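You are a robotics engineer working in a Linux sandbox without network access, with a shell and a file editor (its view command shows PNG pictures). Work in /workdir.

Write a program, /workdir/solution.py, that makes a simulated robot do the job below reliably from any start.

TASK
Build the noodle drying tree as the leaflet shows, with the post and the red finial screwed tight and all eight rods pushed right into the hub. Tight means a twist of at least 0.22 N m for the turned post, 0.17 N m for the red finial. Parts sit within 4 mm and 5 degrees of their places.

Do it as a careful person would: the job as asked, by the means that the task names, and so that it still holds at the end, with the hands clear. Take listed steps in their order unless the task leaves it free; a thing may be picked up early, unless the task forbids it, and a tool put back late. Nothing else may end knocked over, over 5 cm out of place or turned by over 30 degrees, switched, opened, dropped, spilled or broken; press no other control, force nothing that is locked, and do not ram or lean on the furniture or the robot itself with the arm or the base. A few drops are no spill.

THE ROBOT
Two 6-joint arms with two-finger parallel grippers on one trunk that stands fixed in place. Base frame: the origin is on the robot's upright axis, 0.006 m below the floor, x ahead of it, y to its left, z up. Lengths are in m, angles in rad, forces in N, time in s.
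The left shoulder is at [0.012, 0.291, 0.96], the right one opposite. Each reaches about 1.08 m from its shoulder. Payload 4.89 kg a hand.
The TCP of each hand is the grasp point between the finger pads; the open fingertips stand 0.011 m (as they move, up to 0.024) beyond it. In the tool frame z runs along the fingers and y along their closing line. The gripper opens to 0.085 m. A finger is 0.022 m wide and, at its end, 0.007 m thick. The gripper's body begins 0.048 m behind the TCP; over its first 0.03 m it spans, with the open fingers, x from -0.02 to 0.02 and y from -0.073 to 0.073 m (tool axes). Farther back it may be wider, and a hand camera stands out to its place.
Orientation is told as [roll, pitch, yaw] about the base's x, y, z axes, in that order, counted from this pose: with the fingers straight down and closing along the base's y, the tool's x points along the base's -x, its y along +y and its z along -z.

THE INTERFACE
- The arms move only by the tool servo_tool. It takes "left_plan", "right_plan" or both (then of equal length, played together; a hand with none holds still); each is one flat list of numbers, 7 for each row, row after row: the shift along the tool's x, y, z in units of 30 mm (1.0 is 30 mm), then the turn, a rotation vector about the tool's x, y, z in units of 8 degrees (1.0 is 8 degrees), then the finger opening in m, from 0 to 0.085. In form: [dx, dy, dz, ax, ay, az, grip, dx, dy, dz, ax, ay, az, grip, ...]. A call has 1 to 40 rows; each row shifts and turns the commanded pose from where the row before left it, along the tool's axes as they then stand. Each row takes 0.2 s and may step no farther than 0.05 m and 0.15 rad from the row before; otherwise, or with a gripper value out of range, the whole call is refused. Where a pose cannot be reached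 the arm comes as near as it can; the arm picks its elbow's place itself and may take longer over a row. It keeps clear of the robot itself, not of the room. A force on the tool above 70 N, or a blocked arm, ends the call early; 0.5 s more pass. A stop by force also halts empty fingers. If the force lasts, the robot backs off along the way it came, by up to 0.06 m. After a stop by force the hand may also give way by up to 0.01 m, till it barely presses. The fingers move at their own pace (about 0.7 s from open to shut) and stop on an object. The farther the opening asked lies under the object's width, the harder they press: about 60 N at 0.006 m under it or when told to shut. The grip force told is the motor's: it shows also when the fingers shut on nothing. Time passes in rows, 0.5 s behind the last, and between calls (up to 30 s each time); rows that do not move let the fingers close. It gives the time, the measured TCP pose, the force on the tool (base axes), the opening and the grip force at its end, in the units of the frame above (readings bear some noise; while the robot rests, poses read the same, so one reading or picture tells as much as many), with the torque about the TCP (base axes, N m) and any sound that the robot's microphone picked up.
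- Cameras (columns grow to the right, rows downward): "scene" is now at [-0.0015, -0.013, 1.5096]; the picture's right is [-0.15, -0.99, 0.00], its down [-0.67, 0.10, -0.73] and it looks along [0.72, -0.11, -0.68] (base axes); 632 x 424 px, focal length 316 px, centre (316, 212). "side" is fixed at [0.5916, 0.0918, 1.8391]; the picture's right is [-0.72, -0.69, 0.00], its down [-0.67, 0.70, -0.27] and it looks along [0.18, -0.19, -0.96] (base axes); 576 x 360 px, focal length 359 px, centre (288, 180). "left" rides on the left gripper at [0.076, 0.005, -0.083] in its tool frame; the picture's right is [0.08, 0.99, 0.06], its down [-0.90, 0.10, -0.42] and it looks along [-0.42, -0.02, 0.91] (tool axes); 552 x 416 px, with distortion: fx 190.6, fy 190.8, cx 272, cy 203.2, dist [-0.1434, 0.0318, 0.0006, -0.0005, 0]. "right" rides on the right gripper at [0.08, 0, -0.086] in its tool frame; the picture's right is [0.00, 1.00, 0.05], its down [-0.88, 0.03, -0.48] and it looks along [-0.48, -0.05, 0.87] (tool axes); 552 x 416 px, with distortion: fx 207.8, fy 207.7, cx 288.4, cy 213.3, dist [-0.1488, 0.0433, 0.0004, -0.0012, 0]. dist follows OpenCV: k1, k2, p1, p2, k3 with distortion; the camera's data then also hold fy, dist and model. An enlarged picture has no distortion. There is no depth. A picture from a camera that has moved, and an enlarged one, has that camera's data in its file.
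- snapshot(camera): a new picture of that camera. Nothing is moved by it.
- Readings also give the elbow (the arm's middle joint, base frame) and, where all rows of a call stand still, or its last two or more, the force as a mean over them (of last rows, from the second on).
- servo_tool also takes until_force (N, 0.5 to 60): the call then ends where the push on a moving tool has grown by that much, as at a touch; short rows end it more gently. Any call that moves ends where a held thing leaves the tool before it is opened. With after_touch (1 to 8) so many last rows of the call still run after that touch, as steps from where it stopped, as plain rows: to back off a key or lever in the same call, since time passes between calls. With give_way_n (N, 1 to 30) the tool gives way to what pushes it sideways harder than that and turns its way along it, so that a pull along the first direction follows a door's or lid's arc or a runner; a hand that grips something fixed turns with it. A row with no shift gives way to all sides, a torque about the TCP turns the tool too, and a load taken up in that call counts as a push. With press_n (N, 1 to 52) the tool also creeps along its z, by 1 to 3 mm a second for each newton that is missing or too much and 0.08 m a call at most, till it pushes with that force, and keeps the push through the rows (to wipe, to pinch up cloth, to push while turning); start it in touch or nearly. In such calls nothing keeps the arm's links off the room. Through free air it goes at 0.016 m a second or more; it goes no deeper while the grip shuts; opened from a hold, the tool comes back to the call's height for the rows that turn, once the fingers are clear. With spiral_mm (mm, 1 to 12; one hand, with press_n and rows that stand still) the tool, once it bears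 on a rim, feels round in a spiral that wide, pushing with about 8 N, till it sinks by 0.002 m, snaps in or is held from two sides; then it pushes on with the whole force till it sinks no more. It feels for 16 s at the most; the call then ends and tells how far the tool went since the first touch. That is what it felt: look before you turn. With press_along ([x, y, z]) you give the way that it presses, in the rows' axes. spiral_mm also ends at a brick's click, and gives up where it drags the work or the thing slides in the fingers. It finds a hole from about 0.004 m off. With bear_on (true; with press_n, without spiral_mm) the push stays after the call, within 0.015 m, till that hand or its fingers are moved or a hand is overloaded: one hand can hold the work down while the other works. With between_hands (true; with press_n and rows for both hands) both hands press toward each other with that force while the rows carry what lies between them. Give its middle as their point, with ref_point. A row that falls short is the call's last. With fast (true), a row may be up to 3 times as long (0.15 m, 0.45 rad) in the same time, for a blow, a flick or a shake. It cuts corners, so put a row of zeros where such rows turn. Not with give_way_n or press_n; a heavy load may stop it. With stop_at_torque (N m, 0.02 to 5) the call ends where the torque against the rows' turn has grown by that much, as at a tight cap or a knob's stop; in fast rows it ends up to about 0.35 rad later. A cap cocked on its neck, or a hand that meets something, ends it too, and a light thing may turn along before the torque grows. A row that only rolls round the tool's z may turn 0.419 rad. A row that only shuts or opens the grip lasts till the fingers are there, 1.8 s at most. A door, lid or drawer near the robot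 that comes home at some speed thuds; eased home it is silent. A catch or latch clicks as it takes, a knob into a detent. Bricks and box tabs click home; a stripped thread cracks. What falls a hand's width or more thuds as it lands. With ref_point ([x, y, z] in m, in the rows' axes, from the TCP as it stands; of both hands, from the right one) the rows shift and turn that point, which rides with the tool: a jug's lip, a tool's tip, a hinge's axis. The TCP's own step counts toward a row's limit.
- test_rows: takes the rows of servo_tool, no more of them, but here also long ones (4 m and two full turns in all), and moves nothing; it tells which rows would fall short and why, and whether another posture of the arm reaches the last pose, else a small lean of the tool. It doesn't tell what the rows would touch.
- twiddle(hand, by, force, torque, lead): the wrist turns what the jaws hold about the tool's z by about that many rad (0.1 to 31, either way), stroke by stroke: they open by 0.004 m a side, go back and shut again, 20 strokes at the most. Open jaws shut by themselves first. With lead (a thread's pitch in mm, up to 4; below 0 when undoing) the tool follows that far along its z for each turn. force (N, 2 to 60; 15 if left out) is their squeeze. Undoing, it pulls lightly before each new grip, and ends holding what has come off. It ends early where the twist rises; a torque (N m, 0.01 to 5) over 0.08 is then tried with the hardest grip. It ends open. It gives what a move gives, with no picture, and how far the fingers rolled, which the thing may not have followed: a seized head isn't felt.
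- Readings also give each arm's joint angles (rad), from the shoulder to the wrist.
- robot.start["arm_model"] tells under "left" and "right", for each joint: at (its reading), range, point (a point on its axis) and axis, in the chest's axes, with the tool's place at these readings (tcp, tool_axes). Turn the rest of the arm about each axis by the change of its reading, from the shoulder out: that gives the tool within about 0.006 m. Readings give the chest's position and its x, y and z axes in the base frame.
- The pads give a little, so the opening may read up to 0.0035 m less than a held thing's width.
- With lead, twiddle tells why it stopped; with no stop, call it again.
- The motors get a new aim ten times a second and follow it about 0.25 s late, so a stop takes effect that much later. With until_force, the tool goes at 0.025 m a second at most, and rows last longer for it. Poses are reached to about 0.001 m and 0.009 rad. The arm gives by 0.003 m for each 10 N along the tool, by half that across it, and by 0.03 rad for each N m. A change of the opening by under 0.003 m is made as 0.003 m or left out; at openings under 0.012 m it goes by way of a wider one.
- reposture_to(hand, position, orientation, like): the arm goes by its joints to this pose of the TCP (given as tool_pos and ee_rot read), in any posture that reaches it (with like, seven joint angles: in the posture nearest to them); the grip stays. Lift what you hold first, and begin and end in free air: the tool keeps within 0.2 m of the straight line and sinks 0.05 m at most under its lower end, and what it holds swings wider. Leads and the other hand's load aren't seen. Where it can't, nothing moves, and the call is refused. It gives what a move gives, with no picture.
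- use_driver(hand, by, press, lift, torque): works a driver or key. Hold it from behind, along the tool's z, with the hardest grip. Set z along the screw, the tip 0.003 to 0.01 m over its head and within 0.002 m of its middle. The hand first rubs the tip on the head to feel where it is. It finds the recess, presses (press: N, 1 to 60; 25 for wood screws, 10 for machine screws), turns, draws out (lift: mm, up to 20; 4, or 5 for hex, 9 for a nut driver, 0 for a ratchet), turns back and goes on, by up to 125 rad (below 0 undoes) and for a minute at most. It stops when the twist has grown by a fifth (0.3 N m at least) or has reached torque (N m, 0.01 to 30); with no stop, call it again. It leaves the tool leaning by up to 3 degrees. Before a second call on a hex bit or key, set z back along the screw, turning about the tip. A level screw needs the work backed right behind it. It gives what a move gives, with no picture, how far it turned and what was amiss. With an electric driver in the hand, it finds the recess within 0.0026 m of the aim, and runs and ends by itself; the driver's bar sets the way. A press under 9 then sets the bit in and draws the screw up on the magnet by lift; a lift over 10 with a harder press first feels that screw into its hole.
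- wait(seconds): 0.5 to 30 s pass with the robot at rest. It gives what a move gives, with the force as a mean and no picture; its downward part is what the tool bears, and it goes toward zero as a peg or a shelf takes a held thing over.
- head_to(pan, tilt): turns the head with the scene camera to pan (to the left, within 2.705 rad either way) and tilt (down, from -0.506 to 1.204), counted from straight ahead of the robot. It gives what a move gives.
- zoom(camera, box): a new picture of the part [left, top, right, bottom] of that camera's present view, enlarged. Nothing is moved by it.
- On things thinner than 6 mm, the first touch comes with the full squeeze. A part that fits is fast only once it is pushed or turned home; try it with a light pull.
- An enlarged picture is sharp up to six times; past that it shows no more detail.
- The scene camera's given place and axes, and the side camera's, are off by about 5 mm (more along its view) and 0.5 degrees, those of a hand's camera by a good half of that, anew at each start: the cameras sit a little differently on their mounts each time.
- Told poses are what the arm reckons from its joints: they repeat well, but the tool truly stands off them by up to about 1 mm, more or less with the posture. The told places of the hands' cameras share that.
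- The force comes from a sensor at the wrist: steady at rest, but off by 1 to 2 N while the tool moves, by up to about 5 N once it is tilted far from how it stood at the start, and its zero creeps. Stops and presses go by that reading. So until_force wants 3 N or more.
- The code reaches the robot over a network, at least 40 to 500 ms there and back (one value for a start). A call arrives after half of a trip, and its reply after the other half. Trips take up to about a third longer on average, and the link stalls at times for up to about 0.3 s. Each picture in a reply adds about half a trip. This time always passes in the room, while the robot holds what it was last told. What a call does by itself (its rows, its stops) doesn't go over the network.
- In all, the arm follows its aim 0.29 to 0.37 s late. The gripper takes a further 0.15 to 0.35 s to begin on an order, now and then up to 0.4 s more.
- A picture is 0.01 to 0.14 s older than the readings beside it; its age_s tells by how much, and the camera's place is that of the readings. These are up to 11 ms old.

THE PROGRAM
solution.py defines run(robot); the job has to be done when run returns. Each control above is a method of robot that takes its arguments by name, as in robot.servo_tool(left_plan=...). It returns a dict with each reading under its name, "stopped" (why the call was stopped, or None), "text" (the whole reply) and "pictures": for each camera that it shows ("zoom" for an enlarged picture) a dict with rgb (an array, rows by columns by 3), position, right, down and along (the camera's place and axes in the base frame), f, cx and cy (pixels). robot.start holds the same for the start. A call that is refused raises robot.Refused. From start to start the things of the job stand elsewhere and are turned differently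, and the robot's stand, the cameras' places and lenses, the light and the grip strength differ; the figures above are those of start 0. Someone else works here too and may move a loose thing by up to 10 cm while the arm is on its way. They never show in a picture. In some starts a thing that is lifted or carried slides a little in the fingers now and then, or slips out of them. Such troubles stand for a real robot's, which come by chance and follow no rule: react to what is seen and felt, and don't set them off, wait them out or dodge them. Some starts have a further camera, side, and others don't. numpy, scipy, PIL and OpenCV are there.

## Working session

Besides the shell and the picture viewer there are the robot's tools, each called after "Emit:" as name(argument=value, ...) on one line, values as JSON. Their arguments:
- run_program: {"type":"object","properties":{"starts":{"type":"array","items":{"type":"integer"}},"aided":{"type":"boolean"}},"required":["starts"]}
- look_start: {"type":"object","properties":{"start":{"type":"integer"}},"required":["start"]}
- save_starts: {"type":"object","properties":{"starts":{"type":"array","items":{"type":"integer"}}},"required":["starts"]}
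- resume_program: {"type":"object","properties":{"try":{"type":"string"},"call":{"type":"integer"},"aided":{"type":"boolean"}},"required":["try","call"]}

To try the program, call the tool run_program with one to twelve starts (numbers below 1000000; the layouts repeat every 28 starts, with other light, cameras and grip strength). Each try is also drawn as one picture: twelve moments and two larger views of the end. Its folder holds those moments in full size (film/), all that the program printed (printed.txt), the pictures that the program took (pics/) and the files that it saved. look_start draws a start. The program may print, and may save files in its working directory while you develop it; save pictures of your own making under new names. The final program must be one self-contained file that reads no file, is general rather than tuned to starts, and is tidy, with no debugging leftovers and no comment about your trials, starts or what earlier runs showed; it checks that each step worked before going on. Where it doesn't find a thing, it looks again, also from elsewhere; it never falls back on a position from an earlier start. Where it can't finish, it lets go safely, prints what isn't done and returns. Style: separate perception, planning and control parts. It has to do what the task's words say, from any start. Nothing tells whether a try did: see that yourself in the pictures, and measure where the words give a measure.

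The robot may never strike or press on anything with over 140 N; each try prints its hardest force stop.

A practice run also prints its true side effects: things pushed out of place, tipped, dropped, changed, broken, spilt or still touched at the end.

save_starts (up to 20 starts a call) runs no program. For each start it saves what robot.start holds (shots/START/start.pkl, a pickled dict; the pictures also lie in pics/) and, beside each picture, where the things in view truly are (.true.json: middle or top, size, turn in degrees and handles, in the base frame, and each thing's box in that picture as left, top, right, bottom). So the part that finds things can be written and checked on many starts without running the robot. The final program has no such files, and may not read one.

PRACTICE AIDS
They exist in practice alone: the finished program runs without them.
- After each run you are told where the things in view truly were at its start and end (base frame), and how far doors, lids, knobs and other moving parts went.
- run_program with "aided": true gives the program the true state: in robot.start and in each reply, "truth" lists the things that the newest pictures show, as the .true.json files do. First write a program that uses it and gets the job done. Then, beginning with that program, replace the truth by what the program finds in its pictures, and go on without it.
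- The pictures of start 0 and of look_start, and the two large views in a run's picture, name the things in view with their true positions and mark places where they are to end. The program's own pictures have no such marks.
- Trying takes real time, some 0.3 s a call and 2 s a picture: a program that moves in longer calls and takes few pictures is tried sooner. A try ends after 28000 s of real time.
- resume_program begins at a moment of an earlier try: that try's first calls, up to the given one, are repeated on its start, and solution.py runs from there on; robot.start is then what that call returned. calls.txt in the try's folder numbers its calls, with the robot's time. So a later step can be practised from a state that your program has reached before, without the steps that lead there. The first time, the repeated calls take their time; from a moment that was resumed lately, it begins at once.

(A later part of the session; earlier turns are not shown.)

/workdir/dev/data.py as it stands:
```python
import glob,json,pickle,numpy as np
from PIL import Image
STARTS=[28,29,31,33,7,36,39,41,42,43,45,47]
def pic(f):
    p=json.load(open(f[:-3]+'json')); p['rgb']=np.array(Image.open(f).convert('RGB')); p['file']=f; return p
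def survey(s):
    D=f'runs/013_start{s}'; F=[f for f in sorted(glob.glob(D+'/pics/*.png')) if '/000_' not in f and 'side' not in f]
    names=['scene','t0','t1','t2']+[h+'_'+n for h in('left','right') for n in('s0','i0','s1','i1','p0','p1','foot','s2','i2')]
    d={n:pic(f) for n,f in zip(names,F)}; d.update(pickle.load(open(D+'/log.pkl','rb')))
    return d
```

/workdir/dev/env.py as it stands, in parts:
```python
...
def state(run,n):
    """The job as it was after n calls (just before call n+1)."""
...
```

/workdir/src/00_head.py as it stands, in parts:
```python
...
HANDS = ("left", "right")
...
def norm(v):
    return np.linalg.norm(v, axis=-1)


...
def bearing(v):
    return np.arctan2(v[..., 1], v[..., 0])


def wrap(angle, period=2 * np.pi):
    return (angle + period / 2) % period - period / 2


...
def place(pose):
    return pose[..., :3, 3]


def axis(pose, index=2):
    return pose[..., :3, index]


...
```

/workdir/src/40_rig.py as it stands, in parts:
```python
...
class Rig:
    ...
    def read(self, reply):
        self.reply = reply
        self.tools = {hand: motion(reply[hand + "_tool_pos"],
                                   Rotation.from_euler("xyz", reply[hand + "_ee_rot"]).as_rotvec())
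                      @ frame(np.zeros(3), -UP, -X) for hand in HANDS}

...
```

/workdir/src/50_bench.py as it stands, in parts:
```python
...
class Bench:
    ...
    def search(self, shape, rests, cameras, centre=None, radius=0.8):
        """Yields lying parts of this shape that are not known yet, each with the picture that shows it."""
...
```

```bash
cd /workdir && cat dev/rec.py dev/env.py dev/show.py dev/ed.py; python3 dev/rec.py runs/017_start41 152 166 10 | cut -c1-260
```

```text
# usage: python3 dev/rec.py RUN a b [chars]  -> prints calls a..b (log index = number of calls made so far)
import sys,pickle,numpy as np
st,C=pickle.load(open(f'runs/{sys.argv[1]}/record.pkl','rb')); n=int(sys.argv[4]) if sys.argv[4:] else 0
for i in range(int(sys.argv[2]),int(sys.argv[3])+1):
    name,kw,r=C[i-1]; h='left' if 'left_plan' in kw else 'right' if 'right_plan' in kw else None
    if not h: print(i,name,kw); continue
    P=np.reshape(kw[h+'_plan'],(-1,7)); o={k:v for k,v in kw.items() if 'plan' not in k and k!='press_along'}
    print(i,h[0],len(P),np.round(P[:,:3].sum(0)*30,1),np.round(P[:,3:6].sum(0)*.1396,3),round(P[-1,6],4),o or '','| t',r['clock'],r[h+'_tool_pos'],r[h+'_ft_force'],r[h+'_moment'],r[h+'_opening'],r[h+'_finger_force'],(r['stopped'] or '')[:n or 25])
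    if n: print('     ',[l for l in r['text'].split('\n') if not l.startswith(('left_','right_','chest','clock','head'))])
import sys,glob,time; sys.path.insert(0,'/workdir'); sys.path.insert(0,'/workdir/dev')
from data import *
for _f in sorted(glob.glob('/workdir/src/*.py')): exec(compile(open(_f).read(),_f,'exec'))
np.set_printoptions(precision=4,suppress=True,linewidth=200)
def draw(view,parts,crop=None,size=460,edges=True):
    im=np.clip(view.rgb,0,255).astype(np.uint8); P=[]
    for p in parts:
        T=p.where(view.tools); P.append(view.project(apply(T,p.shape.outline(apply(inverse(T),view.eye),240)[0])))
    A=np.concatenate(P) if P else None
    lo,hi=(np.clip(A.min(0)-12,0,view.size-20).astype(int),np.clip(A.max(0)+12,20,view.size).astype(int)) if crop and P else (np.zeros(2,int),view.size)
    k=size/(hi-lo).max(); im=cv2.resize(im[lo[1]:hi[1],lo[0]:hi[0]],None,fx=k,fy=k,interpolation=cv2.INTER_CUBIC)
    dot=lambda q,c:cv2.circle(im,tuple(int(x) for x in np.clip(((q-lo+.5)*k-.5)*8,-1e5,1e5)),7,c,-1,cv2.LINE_AA,3)
    for p,Q in zip(parts,P):
        for q in Q: dot(q,(255,0,255))
        e=find_edges(p,view,.0006) if edges else None
        if e:
            for q in view.project(apply(p.where(view.tools),e.points))[np.abs(edge_errors(p,view,e))<3]: dot(q,(0,255,255))
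    return im
def sheet(ims,cols=4,f='/workdir/tmp/a.png'):
    h=max(i.shape[0] for i in ims); w=max(i.shape[1] for i in ims); M=np.zeros((h*-(-len(ims)//cols),w*min(cols,len(ims)),3),np.uint8)
    for k,i in enumerate(ims):
        if i.ndim==2: i=np.dstack([np.clip(i*255,0,255)]*3)
        M[k//cols*h:k//cols*h+i.shape[0],k%cols*w:k%cols*w+i.shape[1]]=i
    Image.fromarray(M).save(f)
def old(k): return View(pic('/workdir/runs/%s_start16/pics/%s.png'%tuple(k.split('/'))),Lens())
def ray(v,px): return unit(np.r_[(np.array(px)-v.centre)/v.focal,1])@v.pose[:3,:3].T
_r=run; exec(open('/workdir/dev/hook.py').read()); run=_r

class Tape:
    """Plays back recorded replies, whatever is asked."""
    class Refused(Exception): pass
    def __init__(s,run):
        s.start,s.calls=pickle.load(open(f'/workdir/runs/{run}/record.pkl','rb')); s.i=0; s.stop=None
    def reply(s,i):
        r=s.calls[i][2]; return {**r,'pictures':{c:{**p,'rgb':cv2.imdecode(p['rgb'],1)} for c,p in r['pictures'].items()}}
    def __getattr__(s,name):
        def call(**kw):
            if s.i==s.stop or s.calls[s.i][0]!=name: raise StopIteration if 0 else EOFError(f'{s.i}: asked {name}, tape has {s.calls[s.i][0]}')
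            s.i+=1; return s.reply(s.i-1)
        return call
def state(run,n):
    """The job as it was after n calls (just before call n+1)."""
    t=Tape(run); j=Job(t); S=pickle.load(open(f'/workdir/runs/{run}/states.pkl','rb'))[n]; b=j.bench; sh={}
    for name,size,pose,c,extra in S['parts']:
        p=Part(sh.setdefault(name,Shape(name,size)),pose,c); vars(p).update(extra); b.parts.append(p)
    for p in b.parts:
        if isinstance(p.carrier,int): p.carrier=b.parts[p.carrier]
    b.foot=b.parts[0] if b.parts else None; vars(b.table).update(S['table']); j.rig.asked=S['asked']
    if b.table.tops is not None: b.table.measure_space()
    for c,(pose,white) in S['lenses'].items(): j.rig.lenses[c].pose,j.rig.lenses[c].white=pose,white
    for i in range(n-1,-1,-1):
        if 'left_tool_pos' in t.calls[i][2]: j.rig.read(t.calls[i][2]); break
    t.i=n; return j
def shot(run,n):
    """The picture of call n, and the job after what was made of it."""
    j=state(run,n-1); t=j.rig.robot; kw=t.calls[n-1][1]; r=t.reply(n-1); m=n
    v=View(list(r['pictures'].values())[0],j.rig.lenses[kw['camera']],j.rig.tools,np.concatenate([j.rig.balls(h) for h in HANDS]))
    while m<len(t.calls) and t.calls[m][0] in('zoom','snapshot'): m+=1
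    return v,state(run,m)
def show(items,cols=3,size=520,crop=False):
    ims=[]
    for run,n,*names in items:
        v,j=shot(run,n); ims.append(draw(v,[p for p in j.bench.parts if not p.lost and (not names or p.shape.name in names) and v.frames(apply(p.where(v.tools),p.shape.mesh)).any()],crop,size))
        cv2.putText(ims[-1],f'{run} {n}',(4,14),0,.5,(255,255,0),1)
    sheet(ims,cols)
def replay(run):
    """Runs the present source against a tape; writes states.pkl."""
    _calls.clear(); _states.clear(); _jobs.clear()
    try: _run(_Recorder(Tape(run)))
    except (EOFError,IndexError,Trouble) as e: print('ended',e)
    pickle.dump(_states+[_state()],open(f'/workdir/runs/{run}/states.pkl','wb'))
# usage: python3 dev/show.py RUN n[:name,name] ... [RUN n ...]  -> tmp/a.png
from env import *
items=[]
for a in sys.argv[1:]:
    if '_' in a: r=a
    else: n,_,names=a.partition(':'); items.append((r,int(n),*filter(None,names.split(','))))
show(items,cols=3 if len(items)>4 or len(items)==3 else 2,size=520 if len(items)>4 or len(items)==3 else 700)
import glob
def sub(old,new,count=1):
    hits=[f for f in sorted(glob.glob('/workdir/src/*.py')) if old in open(f).read()]
    n=sum(open(f).read().count(old) for f in hits)
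    assert n>=1 and (count==0 or n==count), (n,hits,old[:80])
    for f in hits: s=open(f).read(); open(f,'w').write(s.replace(old,new))
def method(name,new,file=None):
    """Replaces a whole def (by its name) with new text."""
    import re
    hits=[(f,m) for f in sorted(glob.glob('/workdir/src/*.py')) if not file or file in f for m in re.finditer(r'^( *)def '+name+r'\(.*\n(?:\1 +.*\n|\n(?=\n*\1 +\S))*',open(f).read(),re.M)]
    assert len(hits)==1,(name,len(hits))
    f,m=hits[0]; s=open(f).read(); new=new.strip('\n')
    open(f,'w').write(s[:m.start()]+new+'\n'+s[m.end():] if new else s[:m.start()]+s[m.end():].lstrip('\n'))Traceback (most recent call last):
  File "/workdir/dev/rec.py", line 3, in <module>
    st,C=pickle.load(open(f'runs/{sys.argv[1]}/record.pkl','rb')); n=int(sys.argv[4]) if sys.argv[4:] else 0
                     ~~~~^^^^^^^^^^^^^^^^^^^^^^^^^^^^^^^^^^^^^^^
FileNotFoundError: [Errno 2] No such file or directory: 'runs/runs/017_start41/record.pkl'
```

```bash
cd /workdir && cat dev/hook.py; python3 - <<'E'
import pickle,numpy as np
st,C=pickle.load(open('runs/017_start41/record.pkl','rb'))
for i in list(range(90,102))+list(range(151,172)):
    name,kw,r=C[i-1]
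    if name!='servo_tool': continue
    P=np.reshape(kw['left_plan'],(-1,7))
    tr={t['name']:t for t in r.get('truth',[])} if isinstance(r.get('truth'),list) else r.get('truth')
    print(i,len(P),round(P[:,5].sum()*.1396,4),r['left_ee_rot'],r['left_joint angles'][-1],r['left_moment'][2],r['left_finger_force'])
print(C[43][2].keys()); 
for i in range(60,70):
    if C[i][2].get('truth'): print(i,str(C[i][2]['truth'])[:900]); break
E
```

```text
# ---- development recorder ----
import pickle, time, traceback
_calls = []
def note(*items):
    def f(x):
        if isinstance(x, np.ndarray): return np.array2string(x, precision=3 if np.abs(x).max() < 1.3 else 1, suppress_small=True, max_line_width=300)
        if isinstance(x, (float, np.floating)): return "%.4g" % x
        if isinstance(x, (list, tuple)): return "(" + " ".join(map(f, x)) + ")"
        return str(x)
    _log.append("[%d] " % len(_calls) + " ".join(map(f, items)))
    if _echo: print(_log[-1])
_log, _echo, _states, _jobs = [], False, [], []
def _state():
    if not _jobs: return None
    b = _jobs[-1].bench; P = b.parts
    return dict(parts=[(p.shape.name, p.shape.size, p.pose, P.index(p.carrier) if isinstance(p.carrier, Part) else p.carrier, {k: v for k, v in vars(p).items() if k not in ("shape", "pose", "carrier")}) for p in P],
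                lenses={c: (l.pose, l.white) for c, l in b.rig.lenses.items()}, asked=dict(b.rig.asked),
                table={k: v for k, v in vars(b.table).items() if k != "space"})
_init = Job.__init__
def _job_init(s, robot): _init(s, robot); _jobs.append(s)
Job.__init__ = _job_init
class _Recorder:
    def __init__(s, robot): s.robot, s.start, s.Refused = robot, robot.start, robot.Refused
    def __getattr__(s, name):
        def call(**kw):
            _states.append(_state())
            r = getattr(s.robot, name)(**kw)
            keep = dict(r); keep["pictures"] = {c: {**p, "rgb": cv2.imencode(".png", p["rgb"])[1]} for c, p in (r.get("pictures") or {}).items()}
            _calls.append((name, kw, keep))
            if "out of reach" in r.get("text", ""): note("OUT OF REACH")
            return r
        return call
_run = run
def run(robot):
    t0 = time.process_time()
    try: _run(_Recorder(robot))
    except Exception: note("CRASH", traceback.format_exc()[-700:])
    finally:
        pickle.dump((dict(robot.start), _calls), open("record.pkl", "wb"))
        pickle.dump(_states + [_state()], open("states.pkl", "wb"))
        open("log.txt", "w").write("\n".join(_log) + "\n")
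        for l in [l for l in _log if "TROUBLE" in l or "CRASH" in l][:6]: print(l if "CRASH" in l else l[:150])
        print("calls", len(_calls), "cpu", round(time.process_time() - t0))
90 2 0.0 [0.005, 0.0, 2.508] 2.505 0.02 0.0
91 3 -0.0 [0.007, 0.0, 2.508] 2.505 0.02 12.9
92 38 4.9981 [0.007, 0.005, -0.422] -0.422 -0.11 17.6
93 3 0.0 [0.007, 0.004, -0.419] -0.419 0.03 0.2
94 3 0.0 [0.007, 0.004, -0.419] -0.419 0.04 83.5
95 3 0.013 [0.007, 0.003, -0.423] -0.422 0.18 82.8
96 3 0.004 [0.007, 0.004, -0.428] -0.426 0.18 83.3
97 3 0.005 [0.007, 0.003, -0.431] -0.431 0.19 82.9
98 3 0.003 [0.007, 0.003, -0.436] -0.435 0.18 83.9
99 3 0.005 [0.007, 0.003, -0.44] -0.44 0.19 83.3
100 3 0.004 [0.007, 0.004, -0.443] -0.443 0.19 83.8
101 3 0.003 [0.007, 0.004, -0.449] -0.449 0.2 83.3
151 3 -0.0 [-0.005, 0.003, 2.505] 2.503 0.04 24.8
152 38 4.9998 [-0.005, 0.004, 2.487] 2.485 -0.24 24.9
153 3 -0.0 [-0.005, 0.003, 2.496] 2.494 0.0 0.1
154 3 -0.0 [-0.005, 0.003, 2.496] 2.494 0.0 84.1
155 3 0.007 [-0.005, 0.003, 2.494] 2.492 0.24 83.1
156 3 0.002 [-0.005, 0.003, 2.494] 2.492 0.22 83.5
157 3 0.0 [-0.005, 0.003, 2.494] 2.492 0.22 83.7
158 3 0.0 [-0.005, 0.003, 2.494] 2.492 0.21 83.6
159 3 0.0 [-0.005, 0.003, 2.494] 2.492 0.22 83.1
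160 3 0.0 [-0.005, 0.003, 2.494] 2.492 0.21 83.6
161 3 0.0 [-0.005, 0.003, 2.494] 2.492 0.2 83.3
162 3 0.0 [-0.005, 0.003, 2.494] 2.492 0.2 83.6
163 3 0.0 [-0.005, 0.003, 2.494] 2.492 0.19 83.2
164 3 0.0 [-0.005, 0.003, 2.494] 2.492 0.2 83.6
165 3 0.0 [-0.005, 0.003, 2.494] 2.492 0.19 84.1
166 3 0.0 [-0.005, 0.003, 2.494] 2.491 0.19 84.2
167 3 0.0 [-0.005, 0.003, 2.494] 2.491 0.18 83.9
168 3 0.0 [-0.005, 0.004, 2.493] 2.491 0.17 83.4
169 3 0.001 [-0.005, 0.004, 2.493] 2.489 0.23 82.8
170 3 0.0 [-0.005, 0.003, 2.49] 2.489 0.22 83.0
171 3 0.003 [-0.005, 0.003, 2.49] 2.489 0.22 83.3
dict_keys(['stopped', 'text', 'clock', 'left_tool_pos', 'left_ee_rot', 'left_ft_force', 'left_moment', 'left_opening', 'left_finger_force', 'left_joint angles', 'left_elbow', 'right_tool_pos', 'right_ee_rot', 'right_ft_force', 'right_moment', 'right_opening', 'right_finger_force', 'right_joint angles', 'right_elbow', "left joints allow a turn about the tool's z of", 'chest position', 'chest axes', 'head pan, tilt', 'truth', 'pictures'])
60 [{'name': 'marble foot', 'centre': [0.858, 0.288, 0.762], 'size': [0.196, 0.196, 0.031], 'yaw': 114.0, 'tilt': 0, 'foot_top_z': [0.747, 0.778]}, {'name': 'eight-sided hub', 'centre': [0.947, 0.043, 0.77], 'size': [0.091, 0.091, 0.045], 'yaw': -151.0, 'tilt': 0, 'foot_top_z': [0.747, 0.792]}, {'name': 'drying rod', 'centre': [0.753, 0.708, 0.772], 'size': [0.012, 0.012, 0.176], 'yaw': 68.0, 'tilt': 90, 'foot_top_z': [0.764, 0.779]}, {'name': 'drying rod', 'centre': [0.736, 0.666, 0.772], 'size': [0.012, 0.012, 0.176], 'yaw': 68.0, 'tilt': 90, 'foot_top_z': [0.764, 0.779]}, {'name': 'drying rod', 'centre': [0.718, 0.624, 0.772], 'size': [0.012, 0.012, 0.176], 'yaw': 68.0, 'tilt': 90, 'foot_top_z': [0.764, 0.779]}, {'name': 'drying rod', 'centre': [0.702, 0.584,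 0.772], 'size': [0.012, 0.012, 0.176], 'yaw': 68.0, 'tilt': 90, 'foot_top_z': [0.764, 0.779]}, {'name': 'drying rod', 'centre': [0
```

```bash
cd /workdir && cut -c1-200 runs/017_start29/log.txt | head -48
```

```text
[0] ===== finding the parts 0
[29] calibration [1.    1.    1.    1.    0.988 1.    1.    1.    0.983 1.    1.   ]
[43] survey 0.9737 0.7409 ((foot [0.706 0.195 0.755]) (post [0.969 0.188 0.759]) (hub [ 0.917 -0.033  0.762]) (finial [0.818 0.014 0.755])) 13
[43] ===== screwing the post into the foot 59.1
[43] take post left cost 12.44 at [-0.009  0.    -0.019] [0.966 0.    0.259] tool [ 0.202  0.134 -0.97 ]
[45] lying post 0.9242 [ 0.423 -0.406 -0.048]
[47] reach left [ 0.387 -0.354 -0.051] [ 1.125 -0.483 -0.356] None
[48] closed -0.00131 50.3 [-0.5  0.7  0.6]
[50] held post 0.938 [-1.5  0.8  2.1] [ 0.002 -0.005 -0.002]
[50] mounting cost inf [ 0.965 -0.002  0.264]
[52] held post 0.9046 [ 0.312 -0.688  0.399] [-0.     0.002  0.001]
[52] take post right cost 5.4 at [-0.003  0.005  0.032] [ 0.304 -0.528 -0.793] tool [-0.256  0.589 -0.766]
[56] reach right [-0.264 -0.151  0.377] [-0.337  0.209  0.072] None
[57] closed 0.00509 55.7 [-0.3 -1.1  1.6]
[59] TROUBLE the right hand did not get hold of the post
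[59] mounting cost inf [ 0.967 -0.001  0.256]
[62] held post 0.904 [-1.   0.7  2.1] [ 0.002  0.012 -0.006]
[62] take post right cost 5.384 at [-0.003 -0.005  0.032] [ 0.305  0.527 -0.793] tool [ 0.027  0.629 -0.777]
[66] reach right [2.1 1.6 2.3] [ 0.073 -0.314  0.205] None
[67] closed 0.00509 56.3 [ 0.4 -0.9  1. ]
[69] TROUBLE the right hand did not get hold of the post
[69] mounting cost inf [ 0.968 -0.004  0.252]
[72] held post 0.9483 [-1.   2.1  0.7] [ 0.001 -0.009 -0.002]
[72] take post right cost 5.375 at [-0.003 -0.005  0.032] [ 0.307  0.526 -0.793] tool [ 0.034  0.646 -0.762]
[76] reach right [2.8 1.2 0.8] [-0.647 -0.737 -0.079] None
[77] closed 0.00509 56.4 [ 0.  -0.6  1.3]
[79] TROUBLE the right hand did not get hold of the post
[79] mounting cost inf [ 0.967 -0.01   0.253]
[82] held post 0.861 [-1.6  2.1  1.8] [ 0.002 -0.008 -0.005]
[82] take post right cost 5.377 at [-0.003 -0.005  0.032] [ 0.31   0.524 -0.793] tool [ 0.036  0.646 -0.762]
[86] reach right [2.3 1.  1.3] [-0.698 -0.099  0.794] None
[87] closed 0.00509 55.3 [-0.5 -1.2  1.5]
[89] TROUBLE the right hand did not get hold of the post
[89] mounting cost inf [ 0.967 -0.013  0.255]
[92] held post 0.8872 [-1.055  1.212  0.88 ] [ 0.001 -0.004 -0.001]
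[92] take post right cost 5.382 at [-0.003  0.005  0.032] [ 0.297 -0.531 -0.793] tool [-0.253  0.587 -0.769]
[96] reach right [-0.424  0.205  0.596] [-0.633  0.571  0.136] None
[97] closed 0.00509 55.4 [ 0.2 -1.4  1.9]
[99] TROUBLE the right hand did not get hold of the post
[99] mounting cost inf [ 0.967 -0.013  0.256]
[102] held post 0.9237 [-0.46  -0.028  0.421] [ 0.    -0.007 -0.001]
[102] take post right cost 5.383 at [-0.003  0.005  0.032] [ 0.297 -0.531 -0.793] tool [-0.255  0.589 -0.767]
[106] reach right [-0.309 -0.776  0.148] [-0.357  0.387  0.401] None
[107] closed 0.00509 55.8 [-1.  -1.1  2.3]
[109] TROUBLE the right hand did not get hold of the post
[109] mounting cost inf [ 0.966 -0.012  0.257]
[112] held post 0.8991 [-0.8  0.9  1.9] [ 0.001  0.015 -0.006]
[112] take post right cost 5.385 at [-0.003 -0.005  0.032] [ 0.312  0.523 -0.793] tool [ 0.032  0.634 -0.773]
```

```bash
cd /workdir && grep -n "TROUBLE\|=====" runs/017_start39/log.txt | cut -c1-220; cat runs/017_start39/printed.txt | cut -c1-300 | head -20; python3 - <<'E'
import pickle,numpy as np
st,C=pickle.load(open('/workdir/runs/017_start39/record.pkl','rb'))
for i,(n,kw,r) in enumerate(C):
    s=r.get('stopped')
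    if s and "row's line" not in s and 'torque' not in s: print(i+1,s[:300])
E
```

```text
1:[0] ===== finding the parts 0
4:[50] ===== screwing the post into the foot 56.7
47:[205] ===== putting the hub on the post 407.6
50:[207] TROUBLE the hub is not where it was
62:[231] ===== screwing the finial on 459.5
131:[458] ===== pushing rod 1 in 893.8
144:[476] ===== pushing rod 2 in 927.2
157:[494] ===== pushing rod 3 in 960.5
170:[512] ===== pushing rod 4 in 995.1
174:[514] TROUBLE the rod has moved
187:[531] TROUBLE the rod did not go in
194:[541] TROUBLE the rod did not go in
202:[552] TROUBLE the rod did not go in
209:[562] TROUBLE the rod did not go in
216:[572] TROUBLE the rod did not go in
223:[582] TROUBLE the rod did not go in
230:[593] ===== pushing rod 5 in 1106
243:[611] ===== pushing rod 6 in 1147
252:[620] TROUBLE the tree is not where it was
255:[622] TROUBLE the tree is not where it was
257:[623] TROUBLE the right hand was stopped on its way: stopped in row 2 (right hand): the force on the tool passed its limit at 89 N (the readings are from after the stop); the commanded pose is now the measured one
260:[625] TROUBLE the tree is not where it was
263:[627] TROUBLE the tree is not where it was
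265:[628] TROUBLE the right hand was stopped on its way: stopped in row 2 (right hand): the force on the tool passed its limit at 153 N (the readings are from after the stop); the commanded pose is now the measured one
268:[630] TROUBLE the tree is not where it was
271:[632] TROUBLE the tree is not where it was
solution.py:1026: RuntimeWarning: Mean of empty slice.
  seen.append(view.shows(apply(pose, rim), target).mean())
numpy/_core/_methods.py:144: RuntimeWarning: invalid value encountered in scalar divide
  ret = ret.dtype.type(ret / rcount)
Stopped because the tree is not where it was. Not done: pushing rod 6 in, pushing rod 7 in, pushing rod 8 in, checking the rods.
[207] TROUBLE the hub is not where it was
[514] TROUBLE the rod has moved
[531] TROUBLE the rod did not go in
[541] TROUBLE the rod did not go in
[552] TROUBLE the rod did not go in
[562] TROUBLE the rod did not go in
calls 638 cpu 39
623 stopped in row 2 (right hand): the force on the tool passed its limit at 89 N (the readings are from after the stop); the commanded pose is now the measured one
628 stopped in row 2 (right hand): the force on the tool passed its limit at 153 N (the readings are from after the stop); the commanded pose is now the measured one
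```

```bash
cd /workdir && sed -n '157,275p' runs/017_start39/log.txt | cut -c1-170
```

```text
[494] ===== pushing rod 3 in 960.5
[494] rod costs [2.9 0.9]
[494] take rod right cost 0.901 at [-0.015  0.003  0.002] [ 0.976 -0.172 -0.131] tool [ 0.194  0.101 -0.976]
[496] lying rod 1 [ 0.9 -1.5 -0. ]
[498] reach right [ 0.9 -1.5 -0. ] [ 0.54  -0.067  0.256] None
[499] closed -0.0001375 85.6 [-0.5  0.1 -0.2]
[501] held rod 0.9442 [-0.478 -0.026  0.447] [ 0.    -0.     0.001]
[501] mounting cost -0.003104 [ 0.352  0.091 -0.932]
[503] tree [0.9 nan 1. ] [ 0.752  0.648 -0.025]
[504] held rod 0.9043 [-0.47  -0.189 -0.288] [ 0.     0.005 -0.   ]
[507] joint [0.852 0.867 1.    0.964] [-0.9 -0.4  2.1] [-0.099  0.05  -0.325] [-0.014 -0.01  -0.013]
[509] push [0.23  0.397 0.354] [ 1.1 -1.5  0.9] True
[510] push [0.219 0.536 0.377] [ 1.1 -1.2  1. ] True
[512] ===== pushing rod 4 in 995.1
[512] rod costs [3.2 1.2]
[512] take rod right cost 1.222 at [-0.015 -0.    -0.   ] [1. 0. 0.] tool [-0.  0. -1.]
[514] lying rod 1 [-19.6   7.4  -0. ]
[514] TROUBLE the rod has moved
[514] rod costs [3.2 1.2]
[514] take rod right cost 1.222 at [-0.015  0.     0.   ] [ 1.  0. -0.] tool [-0.001  0.    -1.   ]
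[516] lying rod 1 [-0.099  0.213  0.005]
[518] reach right [-0.1    0.213  0.005] [ 0.309 -0.201 -0.017] None
[519] closed -0.0006375 85.4 [-0.3  0.3  0.3]
[521] held rod 0.927 [-0.48   0.047  0.696] [-0.    -0.01   0.001]
[521] mounting cost 0.633 [-0.043 -0.339 -0.94 ]
[523] tree [0.9 nan 0.9] [-1.048 -0.554 -0.409]
[524] held rod 0.9288 [-0.167  0.241 -0.24 ] [-0.     0.008  0.002]
[527] joint [1.  0.9 1.  nan] [-0.886  0.516  0.39 ] [-0.535 -0.089  0.014] [-0.    -0.014  0.006]
[529] push [ 0.7  0.4 24.6] [-2.   1.1  1. ] True
[530] push [ 0.7  0.5 24.6] [-1.7  1.1  0.7] True
[531] TROUBLE the rod did not go in
[531] mounting cost 0.6021 [-0.062 -0.337 -0.939]
[533] tree [0.9 nan 1. ] [ 1.057 -0.102 -0.037]
[534] held rod 0.9412 [ 1.154 -0.108 -0.327] [ 0.   -0.01 -0.  ]
[537] joint [0.945 0.846 1.    0.56 ] [-0.557 -0.439 -0.357] [-0.303 -0.141  0.18 ] [-0.001 -0.002 -0.   ]
[539] push [-0.1 -0.5 24.6] [-0.9  1.8  0.3] True
[540] push [ 0.9 -0.5 24.5] [-1.1  1.2 -0.1] True
[541] TROUBLE the rod did not go in
[541] mounting cost 0.5889 [-0.058 -0.338 -0.939]
[543] tree [0.9 nan 0.9] [ 0.4   -0.102 -0.008]
[544] held rod 0.935 [ 0.573  0.044 -0.323] [-0.    -0.003 -0.   ]
[547] joint [0.93  0.84  1.    0.625] [-0.8 -0.1 -1.7] [-0.409  0.497  0.006] [-0.001 -0.006  0.002]
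[549] push [-0.5 -0.1 26.1] [-1.3  1.7 -0.4] True
[550] push [ 0.6  0.6 24.7] [-2.4  1.2  1.7] True
[551] push [ 0.8  0.7 24.7] [-1.4  1.3  0.4] True
[552] TROUBLE the rod did not go in
[552] mounting cost 0.6138 [-0.061 -0.338 -0.939]
[554] tree [0.9 nan 1. ] [ 0.497 -0.238 -0.034]
[555] held rod 0.8884 [ 0.635  0.114 -0.035] [-0.     0.001 -0.001]
[558] joint [0.913 0.781 1.    0.56 ] [-0.318 -0.173 -0.176] [-0.376 -0.023  0.085] [ 0.     0.004 -0.002]
[560] push [-0.1  0.  24.7] [-0.9  1.1  0.3] True
[561] push [ 0.3  0.1 24.4] [-0.8  1.2  0.2] True
[562] TROUBLE the rod did not go in
[562] mounting cost 0.6109 [-0.059 -0.337 -0.94 ]
[564] tree [0.9 nan 0.9] [ 0.052  0.205 -0.122]
[565] held rod 0.9147 [ 0.011 -0.229 -0.204] [ 0.001  0.001 -0.002]
[568] joint [0.911 0.791 0.991 0.56 ] [-0.624 -0.495 -0.415] [-0.332 -0.185  0.132] [-0.     0.004 -0.004]
[570] push [-0.2  0.3 24.3] [-1.8  0.7  0.3] True
[571] push [ 0.2  0.5 24.2] [-0.4  1.   0.1] True
[572] TROUBLE the rod did not go in
[572] mounting cost 0.6276 [-0.055 -0.337 -0.94 ]
[574] tree [0.9 nan 0.9] [ 0.406 -0.054 -0.082]
[575] held rod 0.9089 [ 0.508 -0.226 -0.357] [ 0.001 -0.001 -0.002]
[578] joint [0.911 0.799 0.991 0.607] [-0.471 -0.217 -0.436] [-0.317  0.058  0.031] [-0.001 -0.001 -0.002]
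[580] push [-0.1 -0.2 24.6] [-0.9  1.4  0. ] True
[581] push [ 0.2 -0.3 24.3] [-0.8  0.8 -0.4] True
[582] TROUBLE the rod did not go in
[582] mounting cost 0.6253 [-0.056 -0.337 -0.94 ]
[584] tree [0.9 nan 0.9] [ 0.345 -0.026 -0.094]
[585] held rod 0.9147 [ 0.59  -0.28  -0.274] [ 0.001  0.004 -0.002]
[588] joint [0.913 0.803 1.    0.654] [-0.503 -0.367 -0.448] [-0.351 -0.095  0.09 ] [-0.     0.004 -0.004]
[590] push [-0.094 -0.18   0.672] [-1.9  1.3  0.2] True
[591] push [ 0.008 -0.083  0.688] [-1.8  1.4 -0.2] True
[593] ===== pushing rod 5 in 1106
[593] rod costs [1.2 2.8]
[593] take rod right cost 1.157 at [-0.014  0.003  0.019] [ 0.951 -0.168 -0.259] tool [ 0.299  0.088 -0.95 ]
[595] lying rod 0.9852 [ 0.611  0.736 -0.008]
[597] reach right [ 0.614  0.754 -0.007] [ 0.178 -0.441 -0.027] None
[598] closed -0.0001375 85.4 [-0.6 -0.1  1.4]
[600] held rod 0.9109 [-0.176 -0.009  1.016] [0.    0.007 0.001]
[600] mounting cost 0.08538 [ 0.175  0.454 -0.874]
[602] tree [nan nan 0.8] [0.648 1.156 0.056]
[603] held rod 0.8559 [-0.226 -0.219  0.271] [ 0.    -0.002 -0.   ]
[606] joint [0.872 0.931 0.966 1.   ] [ 0.072 -0.302 -0.083] [-0.17  -0.002 -0.085] [-0. -0.  0.]
[608] push [-0.449  0.418  0.648] [-0.7  0.3 -0.4] True
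[609] push [-0.449  0.418  0.648] [-0.6  0.4 -0.7] True
[611] ===== pushing rod 6 in 1147
[611] rod costs [3.  3.3]
[611] take rod right cost 2.96 at [-0.013  0.001  0.023] [ 0.863 -0.075 -0.5  ] tool [ 0.504 -0.067 -0.861]
[613] lying rod 1 [ 0.424  0.55  -0.01 ]
[615] reach right [ 0.421  0.527 -0.007] [ 0.287 -0.106  0.182] None
[616] closed -0.0001375 86.4 [-0.8 -0.2  0.9]
[618] held rod 0.9499 [-1.146 -0.044 -0.136] [0.    0.002 0.001]
[618] mounting cost 1.216 [ 0.44   0.437 -0.784]
[620] tree [nan nan nan] [0. 0. 0.]
[620] TROUBLE the tree is not where it was
[620] mounting cost 1.216 [ 0.44   0.437 -0.784]
[622] tree [nan nan nan] [0. 0. 0.]
[622] TROUBLE the tree is not where it was
[622] mounting cost 1.216 [ 0.44   0.437 -0.784]
[623] TROUBLE the right hand was stopped on its way: stopped in row 2 (right hand): the force on the tool passed its limit at 89 N (the readings are from after the stop);
[623] mounting cost 1.216 [ 0.44   0.437 -0.784]
[625] tree [nan nan nan] [0. 0. 0.]
[625] TROUBLE the tree is not where it was
[625] mounting cost 1.216 [ 0.44   0.437 -0.784]
[627] tree [nan nan nan] [0. 0. 0.]
[627] TROUBLE the tree is not where it was
[627] mounting cost 1.216 [ 0.44   0.437 -0.784]
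[628] TROUBLE the right hand was stopped on its way: stopped in row 2 (right hand): the force on the tool passed its limit at 153 N (the readings are from after the stop)
[628] mounting cost 1.216 [ 0.44   0.437 -0.784]
[630] tree [nan nan nan] [0. 0. 0.]
[630] TROUBLE the tree is not where it was
[630] mounting cost 1.216 [ 0.44   0.437 -0.784]
[632] tree [nan nan nan] [0. 0. 0.]
[632] TROUBLE the tree is not where it was
```

```bash
cd /workdir && python3 dev/show.py 017_start39 523 526 527 536 537 620 2>&1 | tail -3
```

```text
(no output)
```

View /workdir/tmp/a.png

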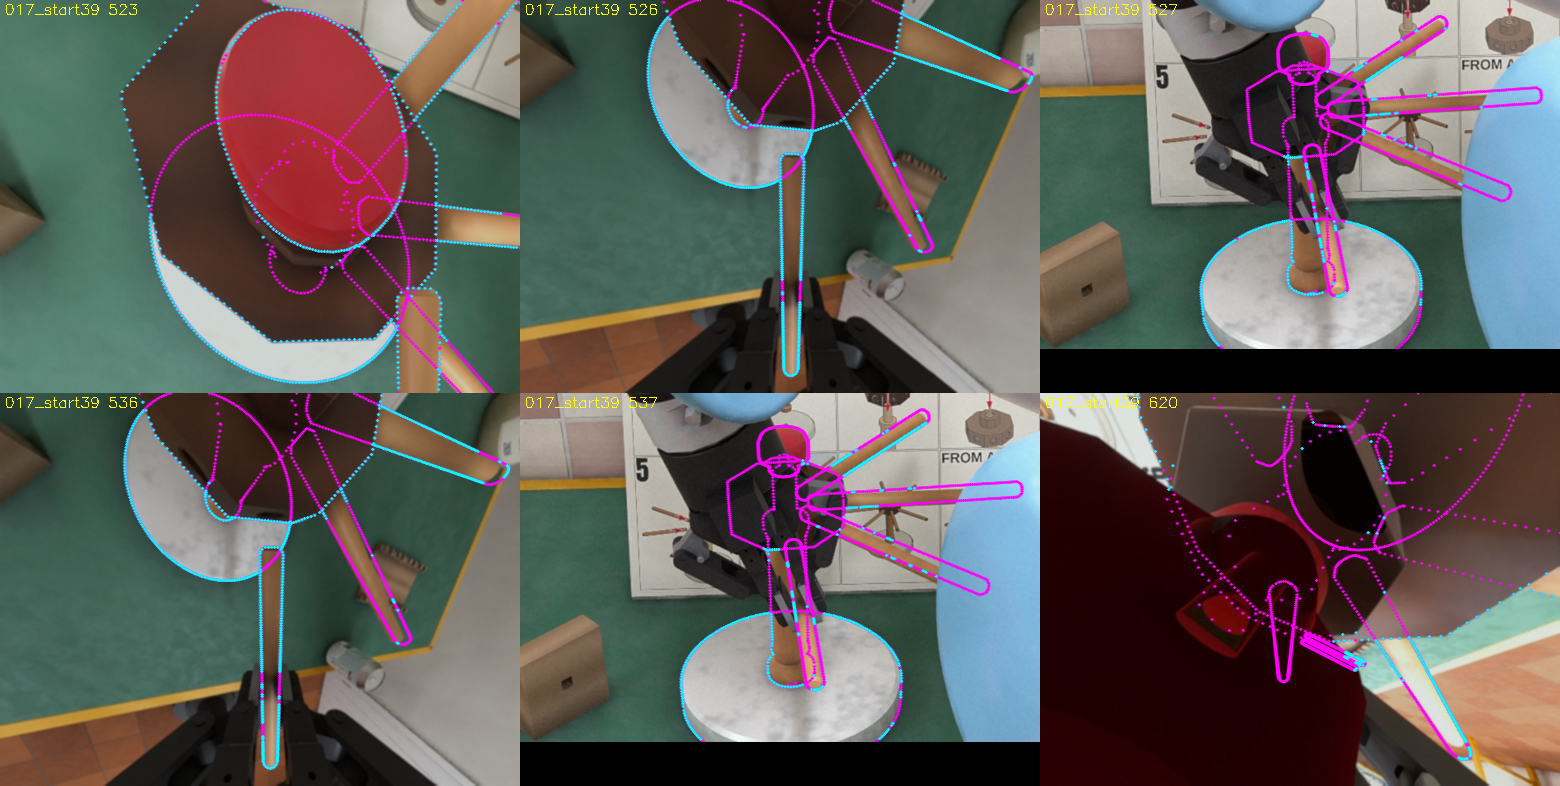

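```bash
cd /workdir && cat > dev/vs.py <<'E'
# usage: python3 dev/vs.py RUN... -> belief minus truth (mm) of hub and held rod at each rod joint, and how the push ended
import sys,re,pickle; sys.path.insert(0,'dev')
from env import *
for run in sys.argv[1:]:
    st,C=pickle.load(open(f'runs/{run}/record.pkl','rb')); S=pickle.load(open(f'runs/{run}/states.pkl','rb'))
    L=open(f'runs/{run}/log.txt').read().split('\n'); print(run)
    j=state(run,60)
    for k,l in enumerate(L):
        m=re.match(r'\[(\d+)\] joint',l)
        if not m: continue
        n=int(m[1]); P=S[n]['parts']
        for i in range(n-1,0,-1):
            if 'left_tool_pos' in C[i][2]: j.rig.read(C[i][2]); break
        def W(i):
            c=P[i][3]; return P[i][2] if c is None else (j.rig.tools[c] if c in HANDS else W(c))@P[i][2]
        held=[i for i,p in enumerate(P) if p[3] in HANDS]
        if not held or P[held[0]][0]!='rod': continue
        T=C[n-1][2]['truth']+C[n-2][2]['truth']; rod=W(held[0]); hub=W(2)
        th=[t for t in T if 'hub' in t['name']]; tr=min((t for t in T if t['name']=='drying rod'),key=lambda t:norm(np.array(t['centre'])-place(rod)))
        a=axis(rod)*np.sign(axis(rod)@(place(hub)-place(rod)))
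        p=[x for x in L[k+1:k+5] if ' push ' in x]
        print(n,'hub',np.round((place(hub)-th[0]['centre'])*1000,1) if th else None,'yaw',round(float(wrap(np.degrees(bearing(axis(hub,0)))-th[0]['yaw'],45)),1) if th else None,'rod',np.round((place(rod)-tr['centre'])*1000,1),'tip up',round(a[2]*85,1),'tilt',tr['tilt'],'span',round((tr['foot_top_z'][1]-tr['foot_top_z'][0])*1000),'brg',round(np.degrees(bearing(-a))),re.search(r'push (\[.*?\])',p[-1])[1] if p else '')
E
python3 dev/vs.py 017_start39 017_start33 017_start42
```

```text
017_start39
471 hub [-0.3  1.   0.1] yaw -0.2 rod [-0.9  0.3  0.2] tip up -0.4 tilt 90 span 16 brg -145 [ 1.159 -0.278 -0.131]
489 hub [0.2 0.9 0.8] yaw -0.5 rod [-0.4  0.8  0.4] tip up -0.5 tilt 90 span 15 brg -99 [-0.355 -0.534  0.2  ]
507 hub [-0.1  0.6  0.4] yaw 0.0 rod [-0.3 -0.2  2. ] tip up -1.2 tilt 90 span 14 brg -55 [0.219 0.536 0.377]
527 hub [-0.7 -0.   0. ] yaw -0.4 rod [-1.2  0.3  1.5] tip up 1.0 tilt 90 span 14 brg 172 [ 0.7  0.5 24.6]
537 hub [-0.9  0.7  0.2] yaw -0.1 rod [-0.8  1.   0.4] tip up 0.4 tilt 90 span 15 brg 171 [ 0.9 -0.5 24.5]
547 hub [-0.9  1.1  0.2] yaw 0.1 rod [-1.3  0.9  1.1] tip up 0.7 tilt 90 span 14 brg 171 [ 0.8  0.7 24.7]
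558 hub [-0.8  0.8  0.2] yaw -0.2 rod [-0.4  0.6  0.4] tip up -0.5 tilt 89 span 16 brg 171 [ 0.3  0.1 24.4]
568 hub [-1.1  0.9  0.2] yaw -0.2 rod [-1.1  0.6  0.3] tip up -0.5 tilt 89 span 16 brg 171 [ 0.2  0.5 24.2]
578 hub [-1.   0.9  0.2] yaw -0.3 rod [-0.6  0.4  0.4] tip up 0.2 tilt 90 span 14 brg 171 [ 0.2 -0.3 24.3]
588 hub [-1.   0.7  0.2] yaw -0.2 rod [-1.1  0.6  0.5] tip up -0.7 tilt 89 span 16 brg 171 [ 0.008 -0.083  0.688]
606 hub [-0.5  1.9  0.1] yaw -0.1 rod [-0.   1.9  0.2] tip up 0.4 tilt 90 span 19 brg 126 [-0.449  0.418  0.648]
017_start33
1503 hub [ 0.2 -0.2  0.2] yaw -0.1 rod [-0.8  0.1 -0.2] tip up -0.1 tilt 90 span 14 brg -150 [ 0.    -0.103  0.639]
1521 hub [ 0.6 -0.1  0.5] yaw 0.3 rod [-0.2 -0.9 -0.4] tip up 0.2 tilt 90 span 13 brg -104 [ 0.58  -0.232  0.21 ]
1540 hub [-0.2  0.   0.1] yaw -0.6 rod [-0.5  0.3  0.2] tip up -0.3 tilt 90 span 14 brg 165 [-0.5  0.2 21.5]
1550 hub [-0.1 -0.3  0.3] yaw 0.1 rod [ 0.  -0.2  0.7] tip up -0.0 tilt 90 span 14 brg 165 [0.485 0.059 0.216]
1569 hub [ 0.   0.4 -0.6] yaw -0.1 rod [-0.6 -0.3 -0.5] tip up -0.1 tilt 90 span 13 brg 120 [ 0.893 -0.126  0.293]
1588 hub [ 1.1  0.1 -0.3] yaw 0.1 rod [0.6 0.4 0.6] tip up -1.3 tilt 89 span 14 brg -61 [ 0.783  0.298 -0.239]
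1607 hub [ 0.1  0.9 -0.7] yaw 0.3 rod [ 0.1  0.6 -0.4] tip up -0.3 tilt 90 span 14 brg 74 [-0.117 -0.793 -0.031]
1626 hub [0.4 0.7 0.9] yaw -0.3 rod [-0.5  0.1  0.7] tip up -1.1 tilt 89 span 19 brg -16 [ 0.047 -0.031 -0.366]
1645 hub [-0.3 -0.  -0.2] yaw 1.4 rod [1.7 1.  0.8] tip up 3.4 tilt 92 span 18 brg 31 [-0.6 -1.6 21.4]
1656 hub [-0.3  1.1  0.1] yaw 0.2 rod [0.2 1.3 0.2] tip up 3.8 tilt 93 span 21 brg 35 [ 0.5 -0.3 23.7]
1660 hub [-0.3  0.   0.3] yaw 0.4 rod [3.3 2.1 0.2] tip up 6.2 tilt 93 span 22 brg 33 [ 0.5 -0.3 23.7]
1682 hub [0.9 0.6 0.1] yaw 0.1 rod [-0.6  0.4 -0.1] tip up 0.2 tilt 90 span 15 brg 36 [ 0.714 -0.316 -0.736]
017_start42Traceback (most recent call last):
  File "/workdir/dev/vs.py", line 19, in <module>
    th=[t for t in T if 'hub' in t['name']]; tr=min((t for t in T if t['name']=='drying rod'),key=lambda t:norm(np.array(t['centre'])-place(rod)))
                                                ~~~^^^^^^^^^^^^^^^^^^^^^^^^^^^^^^^^^^^^^^^^^^^^^^^^^^^^^^^^^^^^^^^^^^^^^^^^^^^^^^^^^^^^^^^^^^^^^^^
ValueError: min() iterable argument is empty
```

```bash
cd /workdir
cat > dev/moves.py <<'E'
# usage: python3 dev/moves.py RUN... -> true moves of things that were not in a hand's reach
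import sys,pickle,numpy as np
for run in sys.argv[1:]:
    st,C=pickle.load(open(f'runs/{run}/record.pkl','rb')); last={}; tools=None; print(run)
    for i,(n,kw,r) in enumerate(C):
        if 'left_tool_pos' in r: tools=np.array([r['left_tool_pos'],r['right_tool_pos']])
        for t in r.get('truth') or []:
            if 'centre' not in t or t['name']=='drying rod': continue
            c=np.array(t['centre']); near=tools is not None and np.linalg.norm(tools-c,axis=1).min()
            if t['name'] in last:
                j,c0,y0,near0=last[t['name']]
                if np.linalg.norm(c-c0)>.003 and (min(near,near0)>.06 and 'post' not in t['name'] or min(near,near0)>.13): print(' ',j+1,i+1,t['name'],c0,np.round((c-c0)*1000),t.get('yaw',0)-y0,t.get('tilt'),'hand',round(near0,2),round(near,2))
            last[t['name']]=i,c,t.get('yaw',0),near
    print(' ',list(last))
E
python3 dev/moves.py 017_start39 017_start33 017_start42 017_start28 017_start31 017_start43 | cut -c1-250 | head -50
```

```text
017_start39
  1 5 rod rest [ 0.743 -0.583  0.759] [161. 724.   0.] 9.0 0 hand 0.32 0.44
  12 17 rod rest [0.904 0.141 0.759] [-161. -724.    0.] -9.0 0 hand 0.41 0.42
  24 51 rod rest [ 0.743 -0.583  0.759] [161. 724.   0.] 9.0 0 hand 0.43 0.3
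  205 206 eight-sided hub [ 0.945 -0.395  0.769] [-46. -34.   0.] 3.0 0 hand 0.27 0.09
  205 206 rod rest [0.904 0.141 0.759] [-161. -724.    0.] -9.0 0 hand 0.44 0.28
  206 207 eight-sided hub [ 0.899 -0.429  0.769] [-15. -10.   0.] 0.0 0 hand 0.09 0.1
  220 229 rod rest [ 0.743 -0.583  0.759] [161. 724.   0.] 9.0 0 hand 0.22 0.44
  230 232 rod rest [0.904 0.141 0.759] [-161. -724.    0.] -9.0 0 hand 0.44 0.36
  232 232 rod rest [ 0.743 -0.583  0.759] [161. 724.   0.] 9.0 0 hand 0.36 0.41
  232 233 rod rest [0.904 0.141 0.759] [-161. -724.    0.] -9.0 0 hand 0.41 0.36
  233 233 rod rest [ 0.743 -0.583  0.759] [161. 724.   0.] 9.0 0 hand 0.36 0.41
  233 234 rod rest [0.904 0.141 0.759] [-161. -724.    0.] -9.0 0 hand 0.41 0.35
  234 234 rod rest [ 0.743 -0.583  0.759] [161. 724.   0.] 9.0 0 hand 0.35 0.41
  234 235 rod rest [0.904 0.141 0.759] [-161. -724.    0.] -9.0 0 hand 0.41 0.34
  235 235 rod rest [ 0.743 -0.583  0.759] [161. 724.   0.] 9.0 0 hand 0.34 0.41
  235 236 rod rest [0.904 0.141 0.759] [-161. -724.    0.] -9.0 0 hand 0.41 0.34
  236 236 rod rest [ 0.743 -0.583  0.759] [161. 724.   0.] 9.0 0 hand 0.34 0.41
  236 237 rod rest [0.904 0.141 0.759] [-161. -724.    0.] -9.0 0 hand 0.41 0.36
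  524 525 rod rest [ 0.743 -0.584  0.759] [161. 725.   0.] 9.0 0 hand 0.44 0.42
  531 532 rod rest [0.904 0.141 0.759] [-161. -725.    0.] -9.0 0 hand 0.42 0.43
  534 535 rod rest [ 0.743 -0.584  0.759] [161. 725.   0.] 9.0 0 hand 0.43 0.42
  541 542 rod rest [0.904 0.141 0.759] [-161. -725.    0.] -9.0 0 hand 0.42 0.44
  544 545 rod rest [ 0.743 -0.584  0.759] [161. 725.   0.] 9.0 0 hand 0.44 0.42
  552 553 rod rest [0.904 0.141 0.759] [-161. -725.    0.] -9.0 0 hand 0.42 0.44
  555 556 rod rest [ 0.743 -0.584  0.759] [161. 725.   0.] 9.0 0 hand 0.44 0.42
  562 563 rod rest [0.904 0.141 0.759] [-161. -725.    0.] -9.0 0 hand 0.42 0.44
  565 566 rod rest [ 0.743 -0.584  0.759] [161. 725.   0.] 9.0 0 hand 0.44 0.42
  572 573 rod rest [0.904 0.141 0.759] [-161. -725.    0.] -9.0 0 hand 0.42 0.44
  575 576 rod rest [ 0.743 -0.584  0.759] [161. 725.   0.] 9.0 0 hand 0.44 0.42
  582 583 rod rest [0.904 0.141 0.759] [-161. -725.    0.] -9.0 0 hand 0.42 0.44
  585 586 rod rest [ 0.743 -0.584  0.759] [161. 725.   0.] 9.0 0 hand 0.44 0.42
  623 624 eight-sided hub [ 0.915 -0.233  0.956] [2. 4. 1.] 0.0 1 hand 0.09 0.09
  623 624 red finial [ 0.915 -0.232  0.994] [2. 3. 1.] 0.0 1 hand 0.1 0.1
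  627 628 eight-sided hub [ 0.916 -0.231  0.957] [2. 4. 0.] 2.0 2 hand 0.09 0.1
  627 628 red finial [ 0.916 -0.23   0.994] [2. 3. 1.] -1.0 2 hand 0.1 0.11
  628 629 marble foot [ 0.915 -0.233  0.763] [ 2. -3.  1.] 2.0 2 hand 0.2 0.21
  628 629 eight-sided hub [ 0.918 -0.227  0.957] [ 6. -5.  2.] 3.0 2 hand 0.1 0.1
  628 629 red finial [ 0.918 -0.227  0.995] [ 7. -5.  1.] 3.0 2 hand 0.11 0.11
  632 633 marble foot [ 0.917 -0.236  0.764] [ 0.  0. -3.] 0.0 0 hand 0.21 0.37
  632 633 eight-sided hub [ 0.923 -0.231  0.958] [-6. -5. -2.] 1.0 0 hand 0.1 0.21
  632 633 red finial [ 0.924 -0.231  0.996] [-7. -5. -3.] -1.0 0 hand 0.11 0.19
  632 633 rod rest [0.904 0.141 0.759] [-161. -726.    0.] -9.0 0 hand 0.33 0.4
  ['marble foot', 'eight-sided hub', 'turned post', 'red finial', 'tonic water can', 'rod rest', 'post block', 'leaflet', 'durum flour crock', 'chilli sauce bottle']
017_start33
  1 5 rod rest [ 0.95  -0.31   0.754] [  5. 681.   0.] -42.0 0 hand 0.44 0.43
  12 17 rod rest [0.955 0.371 0.754] [  -5. -681.    0.] 42.0 0 hand 0.42 0.43
  44 44 rod rest [ 0.95  -0.31   0.754] [  5. 681.   0.] -42.0 0 hand 0.33 0.36
  44 45 rod rest [0.955 0.371 0.754] [  -5. -681.    0.] 42.0 0 hand 0.36 0.33
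  45 45 rod rest [ 0.95  -0.31   0.754] [  5. 681.   0.] -42.0 0 hand 0.33 0.36Traceback (most recent call last):
  File "/workdir/dev/moves.py", line 12, in <module>
    if np.linalg.norm(c-c0)>.003 and (min(near,near0)>.06 and 'post' not in t['name'] or min(near,near0)>.13): print(' ',j+1,i+1,t['name'],c0,np.round((c-c0)*1000),t.get('yaw',0)-y0,t.get('tilt'),'hand',round(near0,2),round(near,2))
                                                                                                               ~~~~~^^^^^^^^^^^^^^^^^^^^^^^^^^^^^^^^^^^^^^^^^^^^^^^^^^^^^^^^^^^^^^^^^^^^^^^^^^^^^^^^^^^^^^^^^^^^^^^^^^^^^^^^^^^^^^^^^^^^
BrokenPipeError: [Errno 32] Broken pipe
```

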